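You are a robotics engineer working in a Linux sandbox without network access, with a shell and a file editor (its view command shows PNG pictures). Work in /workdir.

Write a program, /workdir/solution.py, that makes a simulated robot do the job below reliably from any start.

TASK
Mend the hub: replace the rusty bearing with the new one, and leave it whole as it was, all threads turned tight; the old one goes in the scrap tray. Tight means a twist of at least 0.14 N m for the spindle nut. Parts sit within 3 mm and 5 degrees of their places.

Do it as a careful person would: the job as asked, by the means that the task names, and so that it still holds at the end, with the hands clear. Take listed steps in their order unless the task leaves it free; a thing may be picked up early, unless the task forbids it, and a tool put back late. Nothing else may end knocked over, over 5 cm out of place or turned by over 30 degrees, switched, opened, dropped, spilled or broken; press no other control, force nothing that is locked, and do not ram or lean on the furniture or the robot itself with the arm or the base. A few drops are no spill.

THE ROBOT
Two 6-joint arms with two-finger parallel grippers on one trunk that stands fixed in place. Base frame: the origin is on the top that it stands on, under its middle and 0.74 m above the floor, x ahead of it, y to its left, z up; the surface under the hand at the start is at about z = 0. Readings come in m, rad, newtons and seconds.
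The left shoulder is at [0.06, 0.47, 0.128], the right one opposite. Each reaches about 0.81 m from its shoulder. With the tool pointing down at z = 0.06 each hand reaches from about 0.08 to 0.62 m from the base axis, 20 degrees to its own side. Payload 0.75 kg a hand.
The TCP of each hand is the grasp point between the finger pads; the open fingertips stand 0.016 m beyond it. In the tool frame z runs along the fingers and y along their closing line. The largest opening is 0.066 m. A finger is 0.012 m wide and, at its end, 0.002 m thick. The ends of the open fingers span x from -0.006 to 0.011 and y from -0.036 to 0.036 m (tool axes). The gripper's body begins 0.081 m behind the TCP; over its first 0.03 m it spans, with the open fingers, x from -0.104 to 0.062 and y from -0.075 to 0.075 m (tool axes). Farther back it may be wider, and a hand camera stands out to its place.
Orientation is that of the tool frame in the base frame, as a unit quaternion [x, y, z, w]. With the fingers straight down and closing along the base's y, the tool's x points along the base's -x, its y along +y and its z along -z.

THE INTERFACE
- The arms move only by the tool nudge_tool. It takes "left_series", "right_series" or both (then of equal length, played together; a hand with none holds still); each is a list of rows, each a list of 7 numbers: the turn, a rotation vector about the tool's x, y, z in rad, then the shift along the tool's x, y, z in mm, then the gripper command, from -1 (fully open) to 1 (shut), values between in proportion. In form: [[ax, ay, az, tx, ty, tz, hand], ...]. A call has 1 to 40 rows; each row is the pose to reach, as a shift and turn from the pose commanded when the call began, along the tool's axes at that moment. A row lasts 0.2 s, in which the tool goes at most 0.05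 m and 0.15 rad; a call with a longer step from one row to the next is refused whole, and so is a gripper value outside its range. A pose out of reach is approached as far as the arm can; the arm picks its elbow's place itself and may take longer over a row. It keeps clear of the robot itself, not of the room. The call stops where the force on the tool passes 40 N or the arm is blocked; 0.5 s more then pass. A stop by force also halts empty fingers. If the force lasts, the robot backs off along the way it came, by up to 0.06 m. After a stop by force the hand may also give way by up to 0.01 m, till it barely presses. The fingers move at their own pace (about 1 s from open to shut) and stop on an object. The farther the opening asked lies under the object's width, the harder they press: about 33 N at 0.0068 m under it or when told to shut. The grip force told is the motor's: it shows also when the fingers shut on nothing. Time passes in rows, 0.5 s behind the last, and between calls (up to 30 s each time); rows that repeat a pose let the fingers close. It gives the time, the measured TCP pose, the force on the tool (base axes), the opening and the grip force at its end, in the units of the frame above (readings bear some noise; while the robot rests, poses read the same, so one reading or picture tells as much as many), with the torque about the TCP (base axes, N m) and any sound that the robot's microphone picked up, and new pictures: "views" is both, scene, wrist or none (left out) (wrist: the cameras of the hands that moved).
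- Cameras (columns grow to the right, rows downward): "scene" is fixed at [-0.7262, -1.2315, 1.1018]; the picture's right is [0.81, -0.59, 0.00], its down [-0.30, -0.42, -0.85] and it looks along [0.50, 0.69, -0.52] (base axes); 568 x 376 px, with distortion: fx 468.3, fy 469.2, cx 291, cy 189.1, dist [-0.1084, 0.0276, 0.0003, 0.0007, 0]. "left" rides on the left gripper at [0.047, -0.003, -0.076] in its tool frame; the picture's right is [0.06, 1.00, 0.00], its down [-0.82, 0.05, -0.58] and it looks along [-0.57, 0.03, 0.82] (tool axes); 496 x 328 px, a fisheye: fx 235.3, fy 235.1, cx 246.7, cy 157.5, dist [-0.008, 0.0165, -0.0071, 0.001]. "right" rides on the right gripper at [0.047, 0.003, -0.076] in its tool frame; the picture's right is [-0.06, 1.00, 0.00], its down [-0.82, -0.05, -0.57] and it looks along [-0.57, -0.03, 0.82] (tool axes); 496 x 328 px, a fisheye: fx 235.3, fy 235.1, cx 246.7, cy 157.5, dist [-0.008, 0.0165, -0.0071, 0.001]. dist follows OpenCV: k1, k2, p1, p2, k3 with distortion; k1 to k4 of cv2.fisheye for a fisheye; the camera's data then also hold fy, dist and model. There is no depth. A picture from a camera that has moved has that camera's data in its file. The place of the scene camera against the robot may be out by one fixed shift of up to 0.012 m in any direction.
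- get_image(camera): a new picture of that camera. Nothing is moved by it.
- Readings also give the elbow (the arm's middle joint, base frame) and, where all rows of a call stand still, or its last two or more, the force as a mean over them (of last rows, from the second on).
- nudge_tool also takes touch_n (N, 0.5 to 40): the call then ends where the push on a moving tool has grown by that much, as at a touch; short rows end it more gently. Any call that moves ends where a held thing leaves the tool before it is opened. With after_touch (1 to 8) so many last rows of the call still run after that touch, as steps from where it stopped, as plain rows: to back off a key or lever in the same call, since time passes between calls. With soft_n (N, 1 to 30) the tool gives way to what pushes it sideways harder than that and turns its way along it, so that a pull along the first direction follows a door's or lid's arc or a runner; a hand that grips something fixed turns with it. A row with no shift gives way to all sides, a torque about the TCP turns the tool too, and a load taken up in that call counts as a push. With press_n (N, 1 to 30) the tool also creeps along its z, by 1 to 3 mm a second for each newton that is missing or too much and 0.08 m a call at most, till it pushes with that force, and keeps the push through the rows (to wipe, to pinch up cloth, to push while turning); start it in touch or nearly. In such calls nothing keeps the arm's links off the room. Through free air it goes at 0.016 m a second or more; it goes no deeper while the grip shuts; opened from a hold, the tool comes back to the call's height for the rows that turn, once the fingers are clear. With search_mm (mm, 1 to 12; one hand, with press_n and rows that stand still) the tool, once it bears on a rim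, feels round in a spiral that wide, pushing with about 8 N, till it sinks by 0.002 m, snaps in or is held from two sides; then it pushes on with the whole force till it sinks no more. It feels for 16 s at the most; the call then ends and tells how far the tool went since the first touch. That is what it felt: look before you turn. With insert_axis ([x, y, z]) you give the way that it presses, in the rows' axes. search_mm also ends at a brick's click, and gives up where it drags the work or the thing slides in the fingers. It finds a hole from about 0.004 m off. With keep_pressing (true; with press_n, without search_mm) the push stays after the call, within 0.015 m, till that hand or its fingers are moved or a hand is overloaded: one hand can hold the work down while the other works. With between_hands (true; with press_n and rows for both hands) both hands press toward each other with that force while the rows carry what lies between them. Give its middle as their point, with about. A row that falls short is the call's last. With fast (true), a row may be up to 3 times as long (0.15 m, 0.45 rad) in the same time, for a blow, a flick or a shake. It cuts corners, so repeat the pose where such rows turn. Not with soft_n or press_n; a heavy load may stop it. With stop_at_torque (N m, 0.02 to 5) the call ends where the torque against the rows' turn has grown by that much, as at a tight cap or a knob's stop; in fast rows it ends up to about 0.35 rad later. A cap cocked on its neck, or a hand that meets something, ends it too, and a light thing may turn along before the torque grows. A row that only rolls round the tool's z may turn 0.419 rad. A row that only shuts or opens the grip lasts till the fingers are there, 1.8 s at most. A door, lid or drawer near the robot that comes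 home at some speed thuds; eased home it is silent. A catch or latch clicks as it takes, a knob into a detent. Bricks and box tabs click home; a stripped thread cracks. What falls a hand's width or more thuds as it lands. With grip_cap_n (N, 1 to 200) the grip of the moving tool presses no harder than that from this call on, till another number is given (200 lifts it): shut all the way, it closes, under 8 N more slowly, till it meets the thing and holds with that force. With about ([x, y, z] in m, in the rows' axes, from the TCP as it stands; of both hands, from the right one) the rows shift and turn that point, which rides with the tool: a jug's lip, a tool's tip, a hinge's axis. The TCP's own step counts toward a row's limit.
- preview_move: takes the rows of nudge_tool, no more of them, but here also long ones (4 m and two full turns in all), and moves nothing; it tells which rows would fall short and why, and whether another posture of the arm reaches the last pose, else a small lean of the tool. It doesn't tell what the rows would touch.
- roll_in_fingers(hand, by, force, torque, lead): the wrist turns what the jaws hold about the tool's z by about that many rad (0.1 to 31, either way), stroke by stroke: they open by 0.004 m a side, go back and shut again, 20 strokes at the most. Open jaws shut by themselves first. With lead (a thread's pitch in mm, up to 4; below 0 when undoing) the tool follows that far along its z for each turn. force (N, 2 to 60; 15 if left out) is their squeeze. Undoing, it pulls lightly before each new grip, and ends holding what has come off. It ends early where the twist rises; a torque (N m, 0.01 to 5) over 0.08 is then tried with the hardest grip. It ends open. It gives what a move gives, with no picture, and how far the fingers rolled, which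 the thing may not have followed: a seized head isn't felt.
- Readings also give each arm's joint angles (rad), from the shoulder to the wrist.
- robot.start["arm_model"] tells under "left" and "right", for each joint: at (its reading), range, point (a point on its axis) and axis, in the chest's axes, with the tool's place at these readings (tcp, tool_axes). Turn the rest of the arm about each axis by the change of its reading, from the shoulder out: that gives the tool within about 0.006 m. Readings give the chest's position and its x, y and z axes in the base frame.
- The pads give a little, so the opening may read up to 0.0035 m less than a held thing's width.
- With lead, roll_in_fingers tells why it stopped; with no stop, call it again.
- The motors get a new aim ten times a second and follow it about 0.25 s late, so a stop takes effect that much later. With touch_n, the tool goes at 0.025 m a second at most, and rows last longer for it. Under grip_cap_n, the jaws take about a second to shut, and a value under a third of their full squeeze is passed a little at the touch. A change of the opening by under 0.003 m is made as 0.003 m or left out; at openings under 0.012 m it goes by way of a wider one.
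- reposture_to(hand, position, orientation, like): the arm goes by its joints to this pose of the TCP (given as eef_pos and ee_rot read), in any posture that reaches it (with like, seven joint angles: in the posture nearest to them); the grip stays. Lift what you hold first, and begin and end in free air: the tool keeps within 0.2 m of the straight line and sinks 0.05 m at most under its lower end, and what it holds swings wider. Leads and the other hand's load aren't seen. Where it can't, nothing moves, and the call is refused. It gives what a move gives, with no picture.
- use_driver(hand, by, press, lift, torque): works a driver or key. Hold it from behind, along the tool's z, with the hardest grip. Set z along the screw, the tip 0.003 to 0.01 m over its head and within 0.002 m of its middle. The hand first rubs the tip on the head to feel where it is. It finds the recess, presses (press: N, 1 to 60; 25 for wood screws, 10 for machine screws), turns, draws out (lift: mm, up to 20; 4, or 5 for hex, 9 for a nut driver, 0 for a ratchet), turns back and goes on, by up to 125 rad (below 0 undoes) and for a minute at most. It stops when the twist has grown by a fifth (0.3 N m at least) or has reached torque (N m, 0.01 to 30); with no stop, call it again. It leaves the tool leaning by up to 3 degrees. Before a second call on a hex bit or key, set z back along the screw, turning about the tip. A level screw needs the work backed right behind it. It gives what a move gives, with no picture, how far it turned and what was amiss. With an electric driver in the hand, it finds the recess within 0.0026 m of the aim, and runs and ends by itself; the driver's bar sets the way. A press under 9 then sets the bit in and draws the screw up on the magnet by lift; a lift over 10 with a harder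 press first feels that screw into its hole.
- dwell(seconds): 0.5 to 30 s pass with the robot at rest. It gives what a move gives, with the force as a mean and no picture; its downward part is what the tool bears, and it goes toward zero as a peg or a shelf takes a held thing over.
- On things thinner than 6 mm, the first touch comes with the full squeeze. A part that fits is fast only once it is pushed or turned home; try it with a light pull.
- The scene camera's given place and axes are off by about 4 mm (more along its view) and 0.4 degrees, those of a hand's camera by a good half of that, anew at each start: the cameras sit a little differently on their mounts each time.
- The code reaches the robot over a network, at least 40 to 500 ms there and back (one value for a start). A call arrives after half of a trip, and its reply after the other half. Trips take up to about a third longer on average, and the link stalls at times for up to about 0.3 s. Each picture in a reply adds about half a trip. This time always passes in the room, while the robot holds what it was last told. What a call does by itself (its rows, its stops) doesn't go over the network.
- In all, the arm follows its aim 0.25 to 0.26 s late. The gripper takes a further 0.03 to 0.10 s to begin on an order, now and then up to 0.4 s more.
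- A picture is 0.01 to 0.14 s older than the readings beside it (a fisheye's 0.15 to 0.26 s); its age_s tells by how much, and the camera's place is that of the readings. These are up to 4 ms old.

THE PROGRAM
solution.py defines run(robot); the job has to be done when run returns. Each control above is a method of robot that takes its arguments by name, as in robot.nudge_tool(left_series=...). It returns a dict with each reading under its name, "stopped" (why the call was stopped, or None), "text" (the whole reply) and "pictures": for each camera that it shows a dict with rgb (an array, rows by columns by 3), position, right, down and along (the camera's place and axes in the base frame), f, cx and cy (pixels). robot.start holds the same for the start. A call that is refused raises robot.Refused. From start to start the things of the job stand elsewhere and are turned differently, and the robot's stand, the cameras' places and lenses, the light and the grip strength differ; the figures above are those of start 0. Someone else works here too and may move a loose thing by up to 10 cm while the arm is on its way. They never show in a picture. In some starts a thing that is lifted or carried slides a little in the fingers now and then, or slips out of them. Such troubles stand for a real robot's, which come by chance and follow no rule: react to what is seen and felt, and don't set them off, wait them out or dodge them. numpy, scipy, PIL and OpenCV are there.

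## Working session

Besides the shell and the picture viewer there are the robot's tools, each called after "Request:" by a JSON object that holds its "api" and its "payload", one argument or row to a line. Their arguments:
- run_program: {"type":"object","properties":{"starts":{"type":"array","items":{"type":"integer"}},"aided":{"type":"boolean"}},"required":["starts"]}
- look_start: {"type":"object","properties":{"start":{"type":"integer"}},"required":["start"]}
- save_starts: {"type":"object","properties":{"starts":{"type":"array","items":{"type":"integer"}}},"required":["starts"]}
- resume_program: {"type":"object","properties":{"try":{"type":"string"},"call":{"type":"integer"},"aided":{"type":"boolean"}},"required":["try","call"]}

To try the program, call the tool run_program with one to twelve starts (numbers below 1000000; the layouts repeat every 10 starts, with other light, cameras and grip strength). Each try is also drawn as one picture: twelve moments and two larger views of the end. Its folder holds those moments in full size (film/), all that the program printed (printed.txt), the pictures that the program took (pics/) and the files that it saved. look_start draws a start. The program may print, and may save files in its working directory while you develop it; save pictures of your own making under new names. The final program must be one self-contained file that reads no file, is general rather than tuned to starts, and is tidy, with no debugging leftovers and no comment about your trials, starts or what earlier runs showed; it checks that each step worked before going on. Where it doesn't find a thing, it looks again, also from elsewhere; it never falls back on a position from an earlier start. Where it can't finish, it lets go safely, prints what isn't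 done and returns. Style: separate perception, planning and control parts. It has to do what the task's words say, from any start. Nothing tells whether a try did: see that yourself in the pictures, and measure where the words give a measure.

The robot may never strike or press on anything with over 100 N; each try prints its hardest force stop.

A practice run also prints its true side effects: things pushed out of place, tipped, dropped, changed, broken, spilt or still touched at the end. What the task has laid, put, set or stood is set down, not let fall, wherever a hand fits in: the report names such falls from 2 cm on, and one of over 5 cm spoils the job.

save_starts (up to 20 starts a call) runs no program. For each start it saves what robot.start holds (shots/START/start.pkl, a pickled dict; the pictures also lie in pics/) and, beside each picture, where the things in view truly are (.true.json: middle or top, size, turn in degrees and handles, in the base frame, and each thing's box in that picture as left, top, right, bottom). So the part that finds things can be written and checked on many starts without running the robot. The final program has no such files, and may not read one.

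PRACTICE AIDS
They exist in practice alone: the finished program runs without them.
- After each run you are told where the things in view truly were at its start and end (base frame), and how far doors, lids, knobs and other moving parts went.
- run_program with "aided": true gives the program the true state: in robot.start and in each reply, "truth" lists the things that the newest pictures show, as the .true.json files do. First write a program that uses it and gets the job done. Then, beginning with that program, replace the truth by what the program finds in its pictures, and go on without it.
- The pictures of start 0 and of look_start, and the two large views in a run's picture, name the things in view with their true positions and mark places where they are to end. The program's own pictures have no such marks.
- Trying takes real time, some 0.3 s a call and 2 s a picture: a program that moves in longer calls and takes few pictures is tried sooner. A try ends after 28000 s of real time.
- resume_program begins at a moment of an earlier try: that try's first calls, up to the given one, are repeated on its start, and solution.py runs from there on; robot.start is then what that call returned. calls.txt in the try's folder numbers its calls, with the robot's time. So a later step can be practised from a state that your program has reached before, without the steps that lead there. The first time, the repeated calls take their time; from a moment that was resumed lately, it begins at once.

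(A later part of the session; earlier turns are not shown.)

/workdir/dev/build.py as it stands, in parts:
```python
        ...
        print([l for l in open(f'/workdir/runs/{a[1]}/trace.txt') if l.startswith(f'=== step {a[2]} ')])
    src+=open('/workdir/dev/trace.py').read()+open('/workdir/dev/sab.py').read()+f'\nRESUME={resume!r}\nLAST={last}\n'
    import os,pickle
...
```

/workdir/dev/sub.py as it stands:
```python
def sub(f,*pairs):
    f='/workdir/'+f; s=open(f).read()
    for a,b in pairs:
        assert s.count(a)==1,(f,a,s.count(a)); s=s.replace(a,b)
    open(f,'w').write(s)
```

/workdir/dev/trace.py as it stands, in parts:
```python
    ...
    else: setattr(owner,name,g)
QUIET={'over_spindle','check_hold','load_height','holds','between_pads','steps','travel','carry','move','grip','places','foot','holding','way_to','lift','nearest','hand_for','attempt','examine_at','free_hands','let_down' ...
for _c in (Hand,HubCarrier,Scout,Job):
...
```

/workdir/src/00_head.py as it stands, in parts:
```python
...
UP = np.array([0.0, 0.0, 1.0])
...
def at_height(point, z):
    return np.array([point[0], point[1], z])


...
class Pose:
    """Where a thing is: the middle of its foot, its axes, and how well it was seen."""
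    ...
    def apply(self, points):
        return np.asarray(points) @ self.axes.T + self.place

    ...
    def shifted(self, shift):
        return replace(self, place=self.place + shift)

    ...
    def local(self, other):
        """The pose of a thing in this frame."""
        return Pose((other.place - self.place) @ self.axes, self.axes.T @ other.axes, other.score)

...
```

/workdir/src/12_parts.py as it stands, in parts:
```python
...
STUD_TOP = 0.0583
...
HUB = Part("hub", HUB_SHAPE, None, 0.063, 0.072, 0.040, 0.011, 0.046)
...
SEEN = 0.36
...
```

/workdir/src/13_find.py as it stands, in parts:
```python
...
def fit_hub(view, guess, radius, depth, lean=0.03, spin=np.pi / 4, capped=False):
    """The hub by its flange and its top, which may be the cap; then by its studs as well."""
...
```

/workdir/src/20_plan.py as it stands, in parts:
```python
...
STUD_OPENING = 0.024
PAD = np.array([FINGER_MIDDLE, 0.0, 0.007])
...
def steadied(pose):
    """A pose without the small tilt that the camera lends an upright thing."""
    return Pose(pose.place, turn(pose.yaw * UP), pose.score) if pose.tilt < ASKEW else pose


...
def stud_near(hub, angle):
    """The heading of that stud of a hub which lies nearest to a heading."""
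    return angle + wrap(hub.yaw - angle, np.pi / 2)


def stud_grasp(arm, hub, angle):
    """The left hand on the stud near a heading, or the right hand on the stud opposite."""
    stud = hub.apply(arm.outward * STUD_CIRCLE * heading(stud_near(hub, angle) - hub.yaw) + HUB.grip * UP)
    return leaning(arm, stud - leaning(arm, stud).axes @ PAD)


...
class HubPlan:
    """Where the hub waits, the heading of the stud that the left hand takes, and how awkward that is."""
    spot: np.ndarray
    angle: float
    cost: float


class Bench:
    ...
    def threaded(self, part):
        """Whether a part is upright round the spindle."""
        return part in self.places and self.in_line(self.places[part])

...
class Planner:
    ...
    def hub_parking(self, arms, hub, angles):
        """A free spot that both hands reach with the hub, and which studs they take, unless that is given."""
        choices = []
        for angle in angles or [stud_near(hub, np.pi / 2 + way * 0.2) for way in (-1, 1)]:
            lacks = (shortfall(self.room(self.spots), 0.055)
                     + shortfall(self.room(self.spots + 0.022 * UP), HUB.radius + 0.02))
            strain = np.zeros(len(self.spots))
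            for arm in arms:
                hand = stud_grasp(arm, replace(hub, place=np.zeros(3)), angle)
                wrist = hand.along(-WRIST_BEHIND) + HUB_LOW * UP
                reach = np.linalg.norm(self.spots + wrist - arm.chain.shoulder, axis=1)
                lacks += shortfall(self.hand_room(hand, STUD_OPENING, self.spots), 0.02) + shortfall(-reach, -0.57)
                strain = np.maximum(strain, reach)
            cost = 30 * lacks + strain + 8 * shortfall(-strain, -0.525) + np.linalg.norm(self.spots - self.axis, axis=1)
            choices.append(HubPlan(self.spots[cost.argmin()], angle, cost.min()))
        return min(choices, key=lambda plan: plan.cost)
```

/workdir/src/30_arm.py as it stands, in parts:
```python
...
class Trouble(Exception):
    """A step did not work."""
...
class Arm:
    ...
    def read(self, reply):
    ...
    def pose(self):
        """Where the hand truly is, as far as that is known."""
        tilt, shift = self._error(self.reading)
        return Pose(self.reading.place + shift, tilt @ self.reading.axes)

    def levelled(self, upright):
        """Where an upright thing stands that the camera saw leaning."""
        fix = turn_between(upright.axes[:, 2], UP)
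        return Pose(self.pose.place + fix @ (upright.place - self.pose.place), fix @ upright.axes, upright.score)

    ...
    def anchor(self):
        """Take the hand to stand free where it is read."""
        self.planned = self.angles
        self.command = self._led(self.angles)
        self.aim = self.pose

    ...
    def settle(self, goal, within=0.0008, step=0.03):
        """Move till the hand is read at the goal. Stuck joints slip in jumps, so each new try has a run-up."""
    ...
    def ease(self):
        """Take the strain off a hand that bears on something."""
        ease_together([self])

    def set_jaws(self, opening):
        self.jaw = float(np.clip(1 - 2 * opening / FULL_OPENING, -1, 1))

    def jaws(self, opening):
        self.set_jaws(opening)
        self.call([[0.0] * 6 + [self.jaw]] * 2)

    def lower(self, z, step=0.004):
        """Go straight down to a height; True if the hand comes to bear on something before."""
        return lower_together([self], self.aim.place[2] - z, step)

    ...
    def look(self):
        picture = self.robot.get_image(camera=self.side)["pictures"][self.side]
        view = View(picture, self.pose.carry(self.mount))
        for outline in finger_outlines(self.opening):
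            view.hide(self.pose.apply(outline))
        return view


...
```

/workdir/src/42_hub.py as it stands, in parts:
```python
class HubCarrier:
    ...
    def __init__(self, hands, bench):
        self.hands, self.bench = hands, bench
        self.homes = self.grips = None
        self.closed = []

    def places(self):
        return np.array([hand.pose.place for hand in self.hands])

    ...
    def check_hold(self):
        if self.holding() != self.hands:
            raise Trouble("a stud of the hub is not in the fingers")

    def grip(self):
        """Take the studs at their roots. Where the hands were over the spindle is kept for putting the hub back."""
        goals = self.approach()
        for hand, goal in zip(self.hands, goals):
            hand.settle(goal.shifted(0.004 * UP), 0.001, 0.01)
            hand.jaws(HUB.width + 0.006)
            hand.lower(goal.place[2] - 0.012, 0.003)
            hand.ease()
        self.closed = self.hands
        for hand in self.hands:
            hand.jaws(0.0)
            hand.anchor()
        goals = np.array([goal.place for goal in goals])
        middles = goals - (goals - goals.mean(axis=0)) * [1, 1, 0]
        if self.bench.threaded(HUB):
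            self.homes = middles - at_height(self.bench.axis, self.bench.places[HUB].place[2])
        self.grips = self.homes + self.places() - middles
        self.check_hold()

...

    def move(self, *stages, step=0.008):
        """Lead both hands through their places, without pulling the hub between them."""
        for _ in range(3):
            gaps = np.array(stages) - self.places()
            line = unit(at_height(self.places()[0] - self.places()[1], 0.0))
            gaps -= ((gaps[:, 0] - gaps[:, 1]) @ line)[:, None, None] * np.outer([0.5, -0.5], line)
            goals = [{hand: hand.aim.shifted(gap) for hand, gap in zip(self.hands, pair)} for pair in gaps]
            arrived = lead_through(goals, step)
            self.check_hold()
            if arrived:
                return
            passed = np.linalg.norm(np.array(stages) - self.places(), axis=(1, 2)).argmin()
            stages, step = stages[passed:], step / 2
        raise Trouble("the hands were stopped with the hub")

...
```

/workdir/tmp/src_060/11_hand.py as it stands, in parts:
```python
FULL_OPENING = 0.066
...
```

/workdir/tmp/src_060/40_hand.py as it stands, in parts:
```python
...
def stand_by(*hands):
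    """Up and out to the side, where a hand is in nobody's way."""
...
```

```bash
cd /workdir; python3 - <<'E'
import sys; sys.path.insert(0,'dev')
from sub import sub
s=open('src/42_hub.py').read()
a=s.index('    def grip(self):'); b=s.index('    def move(self')
s=s[:a]+'''    def sight(self, hand, guess, angle, close):
        """Bring a hand high or close over its stud, and look at the hub."""
        above, opening, radius, spin = (0.03, STUD_OPENING, 0.005, 0.12) if close else (0.075, FULL_OPENING, 0.02, 0.8)
        hand.set_jaws(opening)
        hand.settle(stud_grasp(hand, guess, angle).shifted(above * UP), 0.002)
        hub = fit_hub(hand.look(), guess, radius, 0.003 + 0.4 * radius, spin=spin)
        if hub.score < SEEN:
            raise Trouble("the hub is not where it was")
        return hand.levelled(hub) if hub.tilt < 0.04 else hub

    def approach(self):
        """Bring the hands over opposite studs; gives the poses in which to grip them."""
        left, right = self.hands
        stand_by(left, right)
        hub = self.sight(left, self.bench.places[HUB], self.bench.hub_plan.angle, False)
        angle = stud_near(hub, self.bench.hub_plan.angle)
        rough = {left: hub, right: self.sight(right, steadied(hub), angle, False)}
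        self.seen = {hand: self.sight(hand, rough[hand], angle, True) for hand in self.hands}
        return [stud_grasp(hand, self.seen[hand], angle) for hand in self.hands]

    def grip(self):
        """Take the studs at their roots. Where the hands were over the spindle is kept for putting the hub back."""
        goals = self.approach()
        for hand, goal in zip(self.hands, goals):
            hand.settle(goal.shifted(0.004 * UP), 0.001, 0.01)
            hand.jaws(HUB.width + 0.006)
            hand.lower(goal.place[2] - 0.012, 0.003)
            hand.ease()
        self.closed = self.hands
        for hand in self.hands:
            hand.jaws(0.0)
            hand.anchor()
        middles = np.array([at_height((goals[0].place + goals[1].place) / 2, goal.place[2]) for goal in goals])
        if self.bench.threaded(HUB):
            self.homes = middles - at_height(self.bench.axis, self.bench.places[HUB].place[2])
        self.grips = self.homes + self.places() - middles
        self.check_hold()

    def gauge(self):
        """Look how far the studs have slid in the fingers, and allow for it; True if the hub still hangs well."""
        foot, scores, deep = self.foot(), [], True
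        for hand, grip in zip(self.hands, self.grips):
            hub = fit_hub(hand.look(), replace(self.seen[hand], place=foot), 0.008, 0.012, 0.15, spin=0.15)
            pad = hub.local(Pose(hand.pose.apply(PAD))).place[2]
            scores.append(hub.score)
            if hub.score > SEEN and pad > HUB.grip + 0.002:
                grip[2] = pad - (hand.pose.axes @ PAD)[2]
                deep &= pad < STUD_TOP - 0.007
        return deep and max(scores) > 0.7 * SEEN

'''+s[b:]
s=s.replace('self.homes = self.grips = None','self.seen = self.homes = self.grips = None')
open('src/42_hub.py','w').write(s)
sub('src/20_plan.py',('[stud_near(hub, np.pi / 2 + way * 0.2) for way in (-1, 1)]','(np.pi / 2 - 0.25, np.pi / 2 + 0.25)'),
('"""Where the hub waits, the heading of the stud that the left hand takes, and how awkward that is."""','"""Where the hub waits, the heading near which the left hand takes a stud, and how awkward that is."""'))
sub('dev/trace.py',("'stop','release'}","'stop','release','sight','approach'}"))
E
python3 dev/build.py dev
```

```text
built 2289 lines
undefined [] unused [] [] long []
```

Request:
{"api": "run_program", "payload": {
  "starts": [39,29,43,44,45,46,47,48,51,52],
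  "aided": true
}}

```text
start 39: the program ran to its end; ended at 1456 s after 711 calls; force stops 0; side effects: none; picture: runs/063_start39/film.png
truly, at the start (base frame, m): new bearing middle [0.158, -0.238, 0.008], turned -88.0 degrees; four-stud hub middle [0.14, 0.05, 0.076], turned -90.0 degrees; red grease cap middle [0.14, 0.05, 0.125], turned -90.0 degrees; scrap tray top [0.194, 0.287, 0.004], turned -74.0 degrees; hub leaflet middle [0.393, 0.109, 0.133], turned -90.0 degrees; scrap tray middle [0.194, 0.287, 0.014], turned -74.0 degrees
truly, at the end (base frame, m): four-stud hub middle [0.14, 0.051, 0.076], turned -90.0 degrees; red grease cap middle [0.14, 0.051, 0.125], turned -83.0 degrees; rusty bearing middle [0.188, 0.292, 0.012], turned -100.0 degrees; scrap tray top [0.194, 0.287, 0.004], turned -74.0 degrees; scrap tray middle [0.194, 0.287, 0.014], turned -74.0 degrees; hub leaflet middle [0.393, 0.109, 0.133], turned -90.0 degrees
=== finished 711

start 29: the program ran to its end; ended at 1259 s after 708 calls; force stops 0; side effects: none; picture: runs/063_start29/film.png
truly, at the start (base frame, m): new bearing middle [0.158, -0.238, 0.008], turned -88.0 degrees; four-stud hub middle [0.14, 0.05, 0.076], turned -90.0 degrees; red grease cap middle [0.14, 0.05, 0.125], turned -90.0 degrees; scrap tray top [0.194, 0.287, 0.004], turned -74.0 degrees; hub leaflet middle [0.393, 0.109, 0.133], turned -90.0 degrees; scrap tray middle [0.194, 0.287, 0.014], turned -74.0 degrees
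truly, at the end (base frame, m): four-stud hub middle [0.141, 0.05, 0.076], turned -90.0 degrees; red grease cap middle [0.141, 0.05, 0.125], turned -65.0 degrees; rusty bearing middle [0.193, 0.296, 0.012], turned -83.0 degrees; scrap tray top [0.194, 0.287, 0.004], turned -74.0 degrees; scrap tray middle [0.194, 0.287, 0.014], turned -74.0 degrees; hub leaflet middle [0.393, 0.109, 0.133], turned -90.0 degrees
=== finished 708

start 43: the program ran to its end; ended at 1273 s after 722 calls; force stops 0; side effects: none; picture: runs/063_start43/film.png
truly, at the start (base frame, m): new bearing middle [0.212, 0.185, 0.008], turned 31.0 degrees; four-stud hub middle [0.16, 0.05, 0.076], turned 90.0 degrees; red grease cap middle [0.16, 0.05, 0.125], turned 90.0 degrees; scrap tray top [0.024, -0.187, 0.004], turned 101.0 degrees; scrap tray middle [0.024, -0.187, 0.014], turned 101.0 degrees
truly, at the end (base frame, m): four-stud hub middle [0.161, 0.05, 0.076], turned 89.0 degrees; red grease cap middle [0.161, 0.05, 0.125], turned -39.0 degrees; rusty bearing middle [0.03, -0.194, 0.012], turned 124.0 degrees; scrap tray top [0.024, -0.186, 0.004], turned 101.0 degrees; scrap tray middle [0.024, -0.186, 0.014], turned 101.0 degrees
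=== finished 722

start 44: the program ran to its end; ended at 1623 s after 826 calls; force stops 0; side effects: none; picture: runs/063_start44/film.png
truly, at the start (base frame, m): new bearing middle [0.132, -0.12, 0.008], turned 32.0 degrees; four-stud hub middle [0.14, 0.05, 0.076], turned -90.0 degrees; red grease cap middle [0.14, 0.05, 0.125], turned -90.0 degrees; scrap tray top [0.085, 0.246, 0.004], turned -79.0 degrees; hub leaflet middle [0.388, 0.146, 0.133], turned -81.0 degrees; scrap tray middle [0.085, 0.246, 0.014], turned -79.0 degrees
truly, at the end (base frame, m): four-stud hub middle [0.139, 0.05, 0.076], turned -89.0 degrees; red grease cap middle [0.139, 0.05, 0.125], turned -105.0 degrees; rusty bearing middle [0.082, 0.246, 0.012], turned -96.0 degrees; scrap tray top [0.085, 0.246, 0.004], turned -79.0 degrees; scrap tray middle [0.085, 0.246, 0.014], turned -79.0 degrees; hub leaflet middle [0.388, 0.146, 0.133], turned -81.0 degrees
519 Mishap: the outer bearing is not in its place.
=== finished 826

start 45: the program ran to its end; ended at 1434 s after 764 calls; force stops 0; side effects: none; picture: runs/063_start45/film.png
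truly, at the start (base frame, m): new bearing middle [0.183, -0.159, 0.008], turned 12.0 degrees; four-stud hub middle [0.14, 0.05, 0.076], turned -90.0 degrees; red grease cap middle [0.14, 0.05, 0.125], turned -90.0 degrees; scrap tray top [0.086, 0.222, 0.004], turned -100.0 degrees; hub leaflet middle [0.417, 0.171, 0.133], turned -105.0 degrees; scrap tray middle [0.086, 0.222, 0.014], turned -100.0 degrees
truly, at the end (base frame, m): four-stud hub middle [0.141, 0.05, 0.076], turned -90.0 degrees; red grease cap middle [0.141, 0.05, 0.125], turned -63.0 degrees; rusty bearing middle [0.087, 0.227, 0.012], turned -147.0 degrees; scrap tray top [0.086, 0.222, 0.004], turned -100.0 degrees; scrap tray middle [0.086, 0.222, 0.014], turned -100.0 degrees; hub leaflet middle [0.417, 0.171, 0.133], turned -105.0 degrees
=== finished 764

start 46: the program ran to its end; ended at 2017 s after 991 calls; force stops 0; side effects: none; picture: runs/063_start46/film.png
truly, at the start (base frame, m): new bearing middle [0.143, -0.106, 0.008], turned 159.0 degrees; four-stud hub middle [0.14, 0.05, 0.076], turned -90.0 degrees; red grease cap middle [0.14, 0.05, 0.125], turned -90.0 degrees; scrap tray top [0.069, 0.278, 0.004], turned -91.0 degrees; hub leaflet middle [0.432, 0.073, 0.133], turned -101.0 degrees; scrap tray middle [0.069, 0.278, 0.014], turned -91.0 degrees
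truly, at the end (base frame, m): four-stud hub middle [0.14, 0.05, 0.076], turned 90.0 degrees; red grease cap middle [0.14, 0.05, 0.125], turned -90.0 degrees; rusty bearing middle [0.068, 0.282, 0.012], turned -98.0 degrees; scrap tray top [0.069, 0.278, 0.004], turned -91.0 degrees; scrap tray middle [0.069, 0.278, 0.014], turned -91.0 degrees; hub leaflet middle [0.432, 0.073, 0.133], turned -101.0 degrees
33 Mishap: the new bearing is not where it was.
514 Mishap: a stud of the hub is not in the fingers.
606 Mishap: the hub has slid in the fingers.
681 Mishap: the hub has slid in the fingers.
=== finished 991

start 47: the program ran to its end; ended at 2140 s after 1252 calls; force stops 0; side effects: none; picture: runs/063_start47/film.png
truly, at the start (base frame, m): new bearing middle [0.247, -0.062, 0.008], turned 151.0 degrees; four-stud hub middle [0.14, 0.05, 0.076], turned -90.0 degrees; red grease cap middle [0.14, 0.05, 0.125], turned -90.0 degrees; scrap tray top [0.178, 0.32, 0.004], turned -70.0 degrees; scrap tray middle [0.178, 0.32, 0.014], turned -70.0 degrees; hub leaflet middle [0.427, 0.148, 0.133], turned -85.0 degrees
truly, at the end (base frame, m): four-stud hub middle [0.14, 0.049, 0.076], turned -101.0 degrees; small outer bearing middle [0.14, 0.05, 0.098], turned -104.0 degrees; spindle washer middle [0.149, 0.051, 0.118], turned -132.0 degrees; spindle nut middle [0.05, 0.171, 0.008], turned 73.0 degrees; red grease cap middle [0.14, 0.182, 0.018], turned 49.0 degrees; rusty bearing middle [0.181, 0.325, 0.012], turned -79.0 degrees; scrap tray top [0.178, 0.32, 0.004], turned -70.0 degrees; scrap tray middle [0.178, 0.32, 0.014], turned -70.0 degrees; hub leaflet middle [0.427, 0.148, 0.133], turned -85.0 degrees
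535 Mishap: the left arm was stopped: stopped in row 6 (left hand): the held thing left the tool; the commanded pose is now the measured one.
615 Mishap: the washer is not to be seen.
729 Mishap: the washer slipped from the fingers.
810 Mishap: the washer is not to be seen.
936 Mishap: the fingers do not find the washer.
1046 Mishap: the washer is not where it was.
1155 Mishap: the fingers do not find the washer.
1246 Mishap: the washer is not to be seen.
=== TROUBLE 17 1246 no more tries

start 48: the program ran to its end; ended at 1575 s after 801 calls; force stops 0; side effects: none; picture: runs/063_start48/film.png
truly, at the start (base frame, m): new bearing middle [0.133, -0.157, 0.008], turned -139.0 degrees; four-stud hub middle [0.14, 0.05, 0.076], turned -90.0 degrees; red grease cap middle [0.14, 0.05, 0.125], turned -90.0 degrees; scrap tray top [0.139, 0.296, 0.004], turned -63.0 degrees; scrap tray middle [0.139, 0.296, 0.014], turned -63.0 degrees; hub leaflet middle [0.398, 0.047, 0.133], turned -101.0 degrees
truly, at the end (base frame, m): four-stud hub middle [0.141, 0.05, 0.076], turned -91.0 degrees; red grease cap middle [0.141, 0.05, 0.125], turned -76.0 degrees; rusty bearing middle [0.145, 0.299, 0.012], turned -76.0 degrees; scrap tray top [0.139, 0.296, 0.004], turned -63.0 degrees; scrap tray middle [0.139, 0.296, 0.014], turned -63.0 degrees; hub leaflet middle [0.398, 0.047, 0.133], turned -101.0 degrees
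484 Mishap: a stud of the hub is not in the fingers.
=== finished 801

start 51: the program ran to its end; ended at 1466 s after 812 calls; force stops 1, the hardest at 43 N; side effects: none; picture: runs/063_start51/film.png
truly, at the start (base frame, m): new bearing middle [0.027, -0.176, 0.008], turned -72.0 degrees; four-stud hub middle [0.14, -0.05, 0.076], turned -90.0 degrees; red grease cap middle [0.14, -0.05, 0.125], turned -90.0 degrees; scrap tray top [0.164, 0.168, 0.004], turned -91.0 degrees; hub leaflet middle [0.416, 0.058, 0.133], turned -98.0 degrees; scrap tray middle [0.164, 0.168, 0.014], turned -91.0 degrees
truly, at the end (base frame, m): four-stud hub middle [0.14, -0.051, 0.076], turned -90.0 degrees; small outer bearing middle [0.14, -0.05, 0.098], turned -91.0 degrees; spindle nut middle [0.14, -0.05, 0.118], turned 78.0 degrees; red grease cap middle [0.14, -0.051, 0.125], turned -95.0 degrees; rusty bearing middle [0.166, 0.165, 0.012], turned -81.0 degrees; scrap tray top [0.164, 0.168, 0.004], turned -91.0 degrees; scrap tray middle [0.164, 0.168, 0.014], turned -91.0 degrees; hub leaflet middle [0.416, 0.058, 0.133], turned -98.0 degrees
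714 Mishap: the cap does not snap in.
=== finished 812

start 52: the program ran to its end; ended at 1489 s after 821 calls; force stops 0; side effects: none; picture: runs/063_start52/film.png
truly, at the start (base frame, m): new bearing middle [0.181, 0.196, 0.008], turned 2.0 degrees; four-stud hub middle [0.16, 0.05, 0.076], turned 90.0 degrees; red grease cap middle [0.16, 0.05, 0.125], turned 90.0 degrees; scrap tray top [0.132, -0.114, 0.004], turned 97.0 degrees; scrap tray middle [0.132, -0.114, 0.014], turned 97.0 degrees
truly, at the end (base frame, m): four-stud hub middle [0.161, 0.05, 0.076], turned 89.0 degrees; red grease cap middle [0.161, 0.05, 0.125], turned 103.0 degrees; rusty bearing middle [0.131, -0.116, 0.012], turned 117.0 degrees; scrap tray top [0.132, -0.114, 0.004], turned 97.0 degrees; scrap tray middle [0.132, -0.114, 0.014], turned 97.0 degrees
175 Mishap: the fingers do not find the washer.
=== finished 821
```

```bash
cd /workdir; awk '/=== step 17/{p=1} p' runs/063_start47/trace.txt | grep -v '^ *[0-9]* *[<>] \(survey\|find_changes\|examine\)' | cut -c1-200 | head -150
```

```text
=== step 17 after call 509 fit the washer
 509  > mount washer
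 509   > fetch washer
 509    > take washer
 509     > reach_for washer
 509      > grasp left washer P([234.9 190.7   0.2] tilt 0.0 yaw -85 s0.00) 0.051 ()
 509      < grasp (-3.105 0)
 514      . settle n2  l [233.3 191.3  64.4] off[ 0.5  0.8 -0.3] F[ 1. -1.  6.] Tz-0.03 w0.0660
 515      ~ fit pic 515 P([235.2 190.6   0.3] tilt 0.1 yaw -85 s0.94) indle washer d[ 1.2 -0.4 -0.2] t0 y-175.0
 516      . settle n1  l [233.1 191.1  29.4] off[0.4 0.6 0. ] F[ 2. -2.  5.] Tz-0.03 w0.0510
 517      ~ fit pic 517 P([235.2 190.5   0.4] tilt 0.2 yaw -85 s0.89) indle washer d[ 1.2 -0.5 -0.1] t0 y-175.0
 519      . settle n2  l [232.9 189.8  23.8] off[-0.  -0.5 -0.8] F[ 1. -2.  6.] Tz0.00 w0.0510
 520        .. l [232.8 189.7  20.8] off[-0.1 -0.6 -0.8] F[ 1. -2.  5.] Tz0.02 w0.0510
 521        .. l [233.  189.7  18.7] off[ 0.1 -0.6  0.1] F[ 2. -2.  5.] Tz0.02 w0.0510
 522        .. l [233.1 189.3  16.6] off[ 0.2 -1.   1. ] F[ 2. -4. 15.] Tz-0.05 w0.0505
 522      . lower n3 True l [233.1 189.3  16.6] off[ 0.2 -1.   1. ] F[ 2. -4. 15.] Tz-0.05 w0.0505
 523     < reach_for P([235.2 190.5   0.7] tilt 0.0 yaw 0 s0.00)
 524     . jaws n1  l [232.6 188.9  16.8] off[-0.5 -0.4  0.2] F[-1.  2. -1.] Tz-0.06 w0.0304
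 524     > draw_up
 525      > gauge
 526       W spindle washer [0.233, 0.19, 0.018] tilt 0 yaw -180.0 was [0.234, 0.191, 0.002] -175.0
 526       ~ fit_held pic 526 P([233.8 189.8  17.4] tilt 0.6 yaw 0 s0.84) indle washer d[ 0.8 -0.2  0.9] t0 y-180.0
 526   < fetch left
 526   > slide_on
 526    > hook_on
 530     . settle n1  l [138.   53.  152.8] off[-1.3 -0.8  1.7] F[ 0. -2.  6.] Tz-0.03 w0.0304
 530     > gauge
 531      W spindle washer [0.138, 0.051, 0.138] tilt 11 yaw -81.0 was [0.233, 0.19, 0.018] -180.0
 531      ~ fit_held pic 531 P([138.   51.9 136.9] tilt 12.0 yaw 99 s0.67) indle washer d[-0.   0.9  0.4] t11 y-81.0
 535     !! stopped in row 6 (left hand): the held thing left the tool; the commanded pose is now the measured one
 535 Mishap: the left arm was stopped: stopped in row 6 (left hand): the held thing left the tool; the commanded pose is now the measured one.
 535  > recover washer
 538   > locate washer
 542     . settle n1  l [131.8  29.2 191. ] off[-0.7 -0.6  0. ] F[  3. -17.   3.] Tz-0.05 w0.0655
 543     W spindle washer [0.136, 0.058, 0.118] tilt 47 yaw -89.0 was [0.138, 0.051, 0.138] -81.0
 547     . settle n1  l [148.5  71.6 191.8] off[1.5 0.2 0.8] F[ 1. -7. -3.] Tz0.02 w0.0655
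 548     ~ fit_twice pic 548 P([137.4  57.9 114.1] tilt 35.4 yaw 128 s0.51) indle washer d[ 1.4 -0.1 -2.4] t47 y-89.0
 548    > see_seat left washer
 552     . settle n1  l [140.2  47.2 159.9] off[-0.1 -0.9 -0.1] F[-2. 14. -3.] Tz0.05 w0.0655
 553     ~ fit pic 553 P([136.3  54.8 107.8] tilt 0.3 yaw 0 s0.35) uter bearing d[-3.7  4.8 17.8] t0 y-99.0 | indle washer d[ 0.3 -3.2 -8.7] t47 y-89.0
 553    < see_seat P([136.3  54.8 107.8] tilt 0.3 yaw 0 s0.35)
 563    ~ find_upright pic 563 P([107.3 -77.8   0. ] tilt 0.0 yaw 0 s0.41) 
 567     . settle n1  r [ 90.6 -91.2  44.4] off[0.7 0.1 0.4] F[1. 3. 5.] Tz-0.04 w0.0658
 572     . settle n1  r [123.7 -62.9  46.9] off[-0.9  1.2  2.9] F[0. 2. 4.] Tz-0.03 w0.0658
 573     ~ fit_twice pic 573 P([ 88.  -84.1  -0.8] tilt 0.0 yaw -0 s-0.11) 
 579     . settle n1  l [118.8  95.3 117.1] off[ 0.3 -2.4  1.1] F[-0. -2.  5.] Tz-0.04 w0.0655
 584     . settle n1  l [162.8  94.4 118.4] off[ 0.4 -1.1  2.4] F[-0. -2.  6.] Tz0.01 w0.0655
 585     ~ fit_twice pic 585 P([125.3  94.3  71.5] tilt 0.1 yaw -0 s0.17) 
 589     . settle n1  l [101.9  30.4 116.5] off[ 0.7 -0.2  0.5] F[ 0. -2.  6.] Tz0.03 w0.0655
 594     . settle n1  l [ 86.7  72.3 118.3] off[0.3 0.3 2.3] F[ 0. -2.  5.] Tz0.02 w0.0655
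 595     ~ fit_twice pic 595 P([93.  42.5 72.7] tilt 0.1 yaw 0 s0.06) 
 599     . settle n1  l [122.6  16.6 117.3] off[ 1.4 -0.7  1.3] F[ 1. -2.  5.] Tz-0.04 w0.0655
 604     . settle n1  l [158.6  -9.2 118.9] off[ 1.5 -1.1  2.9] F[ 0. -4.  4.] Tz0.05 w0.0655
 605     ~ fit_twice pic 605 P([157.    9.   72.6] tilt 0.1 yaw 0 s0.15) 
 609     . settle n1  l [184.5  70.2 119.6] off[-0.6 -1.7  3.6] F[ 2. -1.  6.] Tz-0.03 w0.0655
 614     . settle n1  l [186.3  27.8 117.9] off[-0.1 -0.1  1.9] F[ 1. -3.  6.] Tz-0.04 w0.0655
 615     ~ fit_twice pic 615 P([187.9  39.7  73.6] tilt 0.1 yaw 0 s0.06) 
 615 Mishap: the washer is not to be seen.
 615  > recover washer
 618   > locate washer
 629    ~ find_upright pic 629 P([107.6 -78.3   0. ] tilt 0.0 yaw 0 s0.40) 
 633     . settle n1  r [ 91.5 -89.9  45.9] off[1.2 1.9 1.9] F[1. 4. 5.] Tz-0.08 w0.0658
 638     . settle n1  r [125.5 -62.7  47. ] off[0.6 2.  3. ] F[0. 3. 5.] Tz-0.03 w0.0658
 639     ~ fit_twice pic 639 P([126.4 -80.3  -1.1] tilt 0.2 yaw 0 s0.01) 
 653     . settle n1  l [237.1 301.1  72.8] off[-0.2  1.5  3.8] F[-0. -2.  6.] Tz0.02 w0.0655
 658     . settle n1  l [237.2 256.3  72.1] off[1.8 0.6 3.1] F[-1. -1.  6.] Tz-0.03 w0.0655
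 659     ~ fit_twice pic 659 P([232.9 280.2  -0.3] tilt 0.1 yaw 0 s-0.63) 
 663     . settle n1  l [131.5  28.8 191.2] off[-1.  -1.   0.2] F[  3. -16.   4.] Tz-0.02 w0.0655
 668     . settle n1  l [148.   71.6 190.8] off[ 1.   0.2 -0.2] F[  4. -15.   3.] Tz0.02 w0.0655
 669     ~ fit_twice pic 669 P([137.3  58.1 114.1] tilt 35.4 yaw 129 s0.50) indle washer d[ 1.3  0.1 -2.4] t47 y-89.0
 669    > see_seat left washer
 673     . settle n1  l [139.6  47.6 159.7] off[-0.7 -0.5 -0.3] F[-1.  9. -1.] Tz-0.06 w0.0655
 674     ~ fit pic 674 P([140.9  49.8 106.2] tilt 0.1 yaw 0 s0.34) uter bearing d[ 0.9 -0.2 16.2] t0 y-99.0 | indle washer d[  4.9  -8.2 -10.3] t47 y-89.0
 674    < see_seat P([140.9  49.8 106.2] tilt 0.1 yaw 0 s0.34)
 678     . settle n1  l [117.3  96.4 117.3] off[-1.2 -1.3  1.3] F[ 1. -2.  6.] Tz0.07 w0.0655
 683     . settle n1  l [161.5  95.  118.5] off[-0.9 -0.5  2.5] F[ 2. -1.  5.] Tz0.00 w0.0655
 684     ~ fit_twice pic 684 P([125.1  93.6  70.7] tilt 0.2 yaw 0 s0.08) 
 688     . settle n1  l [102.1  28.6 118.9] off[ 0.9 -2.   2.9] F[-0. -3.  5.] Tz-0.03 w0.0655
 693     . settle n1  l [ 86.8  71.6 118.8] off[ 0.4 -0.4  2.8] F[ 1. -2.  5.] Tz0.01 w0.0655
 694     ~ fit_twice pic 694 P([94.8 61.1 72.9] tilt 0.0 yaw 0 s0.05) 
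 698     . settle n1  l [121.4  17.3 118.6] off[ 0.2 -0.   2.6] F[ 0. -3.  5.] Tz0.03 w0.0655
 703     . settle n1  l [158.8  -9.4 118.2] off[ 1.7 -1.3  2.2] F[ 0. -3.  5.] Tz0.01 w0.0655
 704     ~ fit_twice pic 704 P([156.8   8.4  71.7] tilt 0.0 yaw -0 s0.17) 
 708     . settle n1  l [184.6  72.6 117. ] off[-0.5  0.7  1. ] F[ 2. -1.  5.] Tz-0.01 w0.0655
 713     . settle n1  l [187.   27.4 117.2] off[ 0.6 -0.5  1.2] F[ 2. -2.  6.] Tz-0.02 w0.0655
 714     ~ fit_twice pic 714 P([187.7  40.   73.8] tilt 0.1 yaw 0 s0.04) 
 714  > mount washer
 714   > fetch washer
 714    > take washer
 714     > reach_for washer
 714      > grasp left washer P([137.3  58.1 114.1] tilt 35.4 yaw 129 s0.50) 0.051 ()
 714      < grasp (-0.9057 -0.6171)
 718      . settle n1  l [133.6  63.3 192.2] off[ 0.2  0.3 -0. ] F[ 1. 11. -3.] Tz-0.16 w0.0655
 719      ~ fit pic 719 P([138.   56.4 115.4] tilt 35.4 yaw 130 s0.45) indle washer d[ 2.  -1.6 -1.1] t47 y-89.0
 721      . settle n2  l [134.9  60.3 158.9] off[ 0.9 -0.4 -0.2] F[-1. -2.  6.] Tz0.17 w0.0505
 722      ~ fit pic 722 P([137.7  56.9 116.8] tilt 35.4 yaw 132 s0.52) indle washer d[ 1.7 -1.1  0.3] t47 y-89.0
 727      . settle n5  l [132.   61.5 130. ] off[-1.4 -0.2  0.7] F[-0. -2.  6.] Tz0.18 w0.0505
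 727     < reach_for P([137.7  56.9 116.8] tilt 35.4 yaw 132 s0.52)
 728     . jaws n1  l [137.9  63.6 131.1] off[4.5 1.9 1.8] F[2. 6. 8.] Tz0.15 w0.0304
 728     > draw_up
 729        .. l [131.8  61.4 132.1] off[-6.1 -2.2 -3. ] F[ 1. -4. -3.] Tz-0.33 w0.0167
 729 Mishap: the washer slipped from the fingers.
 729  > recover washer
 731   . jaws n1  l [128.7  60.9 131.5] off[-3.1 -0.5 -0.6] F[-0.  0.  1.] Tz0.17 w0.0226
 733   > locate washer
 737     . settle n1  l [132.9  29.5 192. ] off[ 0.4 -0.3  1. ] F[  2. -11.   2.] Tz-0.02 w0.0660
 738     W four-stud hub [0.14, 0.049, 0.076] tilt 0 yaw -100.0 was [0.141, 0.051, 0.076] -99.0
 738     W spindle washer [0.142, 0.054, 0.119] tilt 47 yaw -107.0 was [0.136, 0.058, 0.118] -89.0
 742     . settle n1  l [146.9  71.2 190.9] off[-0.1 -0.2 -0.1] F[  2. -12.   2.] Tz0.02 w0.0660
 743     ~ fit_twice pic 743 P([138.6  54.2 125.1] tilt 34.0 yaw 66 s0.44) indle washer d[-3.4  0.2  7.6] t47 y-107.0
 743    > see_seat left washer
 747     . settle n1  l [139.2  48.7 158.6] off[-1.1  0.6 -1.4] F[-1.  0.  2.] Tz0.02 w0.0660
 748     ~ fit pic 748 P([142.1  52.2 105.9] tilt 0.0 yaw 0 s0.34) uter bearing d[ 2.1  2.2 15.9] t0 y-101.0 | indle washer d[  0.1  -1.8 -11.6] t47 y-107.0
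 748    < see_seat P([142.1  52.2 105.9] tilt 0.0 yaw 0 s0.34)
 758    ~ find_upright pic 758 P([114.8 -73.6   0. ] tilt 0.0 yaw 0 s0.36) 
 762     . settle n1  r [ 98.  -85.   43.2] off[ 0.7  1.8 -0.8] F[1. 3. 5.] Tz-0.01 w0.0658
 767     . settle n1  r [134.7 -58.7  46.9] off[2.4 1.6 2.9] F[0. 3. 4.] Tz-0.05 w0.0658
 768     ~ fit_twice pic 768 P([133.3 -78.7  -1.1] tilt 0.2 yaw 0 s-0.04) 
 774     . settle n1  l [118.6  96.6 117.4] off[ 0.1 -1.1  1.4] F[-0. -2.  6.] Tz-0.02 w0.0660
 779     . settle n1  l [163.2  95.7 118.5] off[0.8 0.2 2.5] F[ 0. -2.  5.] Tz0.04 w0.0660
 780     ~ fit_twice pic 780 P([124.8  92.   70. ] tilt 0.2 yaw -0 s0.16) 
 784     . settle n1  l [101.   29.  116.8] off[-0.2 -1.6  0.8] F[ 1. -3.  6.] Tz-0.03 w0.0660
 789     . settle n1  l [ 85.   71.2 118. ] off[-1.4 -0.8  2. ] F[ 2. -3.  6.] Tz-0.02 w0.0660
 790     ~ fit_twice pic 790 P([95.3 63.6 72. ] tilt 0.1 yaw -0 s0.08) 
 794     . settle n1  l [120.7  16.6 116.9] off[-0.5 -0.7  0.9] F[-0. -2.  5.] Tz0.01 w0.0660
 799     . settle n1  l [157.1  -8.7 118.8] off[ 0.  -0.6  2.8] F[ 0. -3.  5.] Tz0.07 w0.0660
 800     ~ fit_twice pic 800 P([154.4   7.5  73. ] tilt 0.1 yaw -0 s0.10) 
 804     . settle n1  l [184.6  70.8 120. ] off[-0.5 -1.1  4. ] F[ 0. -2.  6.] Tz-0.02 w0.0660
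 809     . settle n1  l [187.4  25.8 117.8] off[ 1.  -2.1  1.8] F[ 1. -3.  5.] Tz0.06 w0.0660
 810     ~ fit_twice pic 810 P([186.   36.1  73.3] tilt 0.2 yaw 0 s0.12) 
 810 Mishap: the washer is not to be seen.
 810  > recover washer
 813   > locate washer
 824    ~ find_upright pic 824 P([108.6 -77.    0. ] tilt 0.0 yaw 0 s0.42) 
 828     . settle n1  l [ 95.4 342.9  41.2] off[ 0.5  0.2 -0.4] F[ 1. -1.  7.] Tz0.05 w0.0660
 833     . settle n1  l [140.1 351.7  42.9] off[1.9 0.9 1.3] F[ 1. -1.  6.] Tz0.00 w0.0660
 834     ~ fit_twice pic 834 P([124.4 362.8  -0.5] tilt 0.0 yaw -0 s-0.47) 
 840     . settle n1  r [ 92.5 -89.7  46.3] off[1.3 0.8 2.3] F[0. 2. 6.] Tz0.03 w0.0658
 845     . settle n1  r [126.9 -61.1  47.8] off[1.  2.3 3.8] F[1. 2. 5.] Tz0.01 w0.0658
 846     ~ fit_twice pic 846 P([125.6 -79.6  -0.6] tilt 0.2 yaw 0 s-0.08) 
 852     . settle n1  l [236.4 314.9  70.5] off[-0.3  0.3  1.5] F[ 0. -0.  6.] Tz0.02 w0.0660
 857     . settle n1  l [248.8 273.8  69.6] off[-0.1  1.5  0.6] F[-0. -1.  6.] Tz0.01 w0.0660
 858     ~ fit_twice pic 858 P([221.3 283.    0.1] tilt 0.1 yaw -0 s-0.82) 
 862     . settle n1  l [115.4 137.3 109.4] off[0.  0.4 0.4] F[ 0. -2.  6.] Tz-0.05 w0.0660
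 867     . settle n1  l [158.1 146.9 111.4] off[-0.1 -0.   2.4] F[ 0. -0.  6.] Tz-0.02 w0.0660
 868     ~ fit_twice pic 868 P([155.7 135.3  -0.3] tilt 0.1 yaw -0 s-0.01) 
 872     . settle n1  l [131.4  29.8 191.5] off[-1.1 -0.   0.5] F[-2. 16. -6.] Tz-0.02 w0.0660
 877     . settle n1  l [146.6  71.3 192. ] off[-0.4 -0.1  1. ] F[  3. -15.   4.] Tz0.02 w0.0660
 878     ~ fit_twice pic 878 P([132.1  49.9 132.3] tilt 22.7 yaw -99 s0.41) indle washer d[-9.9 -4.1 14.8] t47 y-107.0
 878    > see_seat left washer
```

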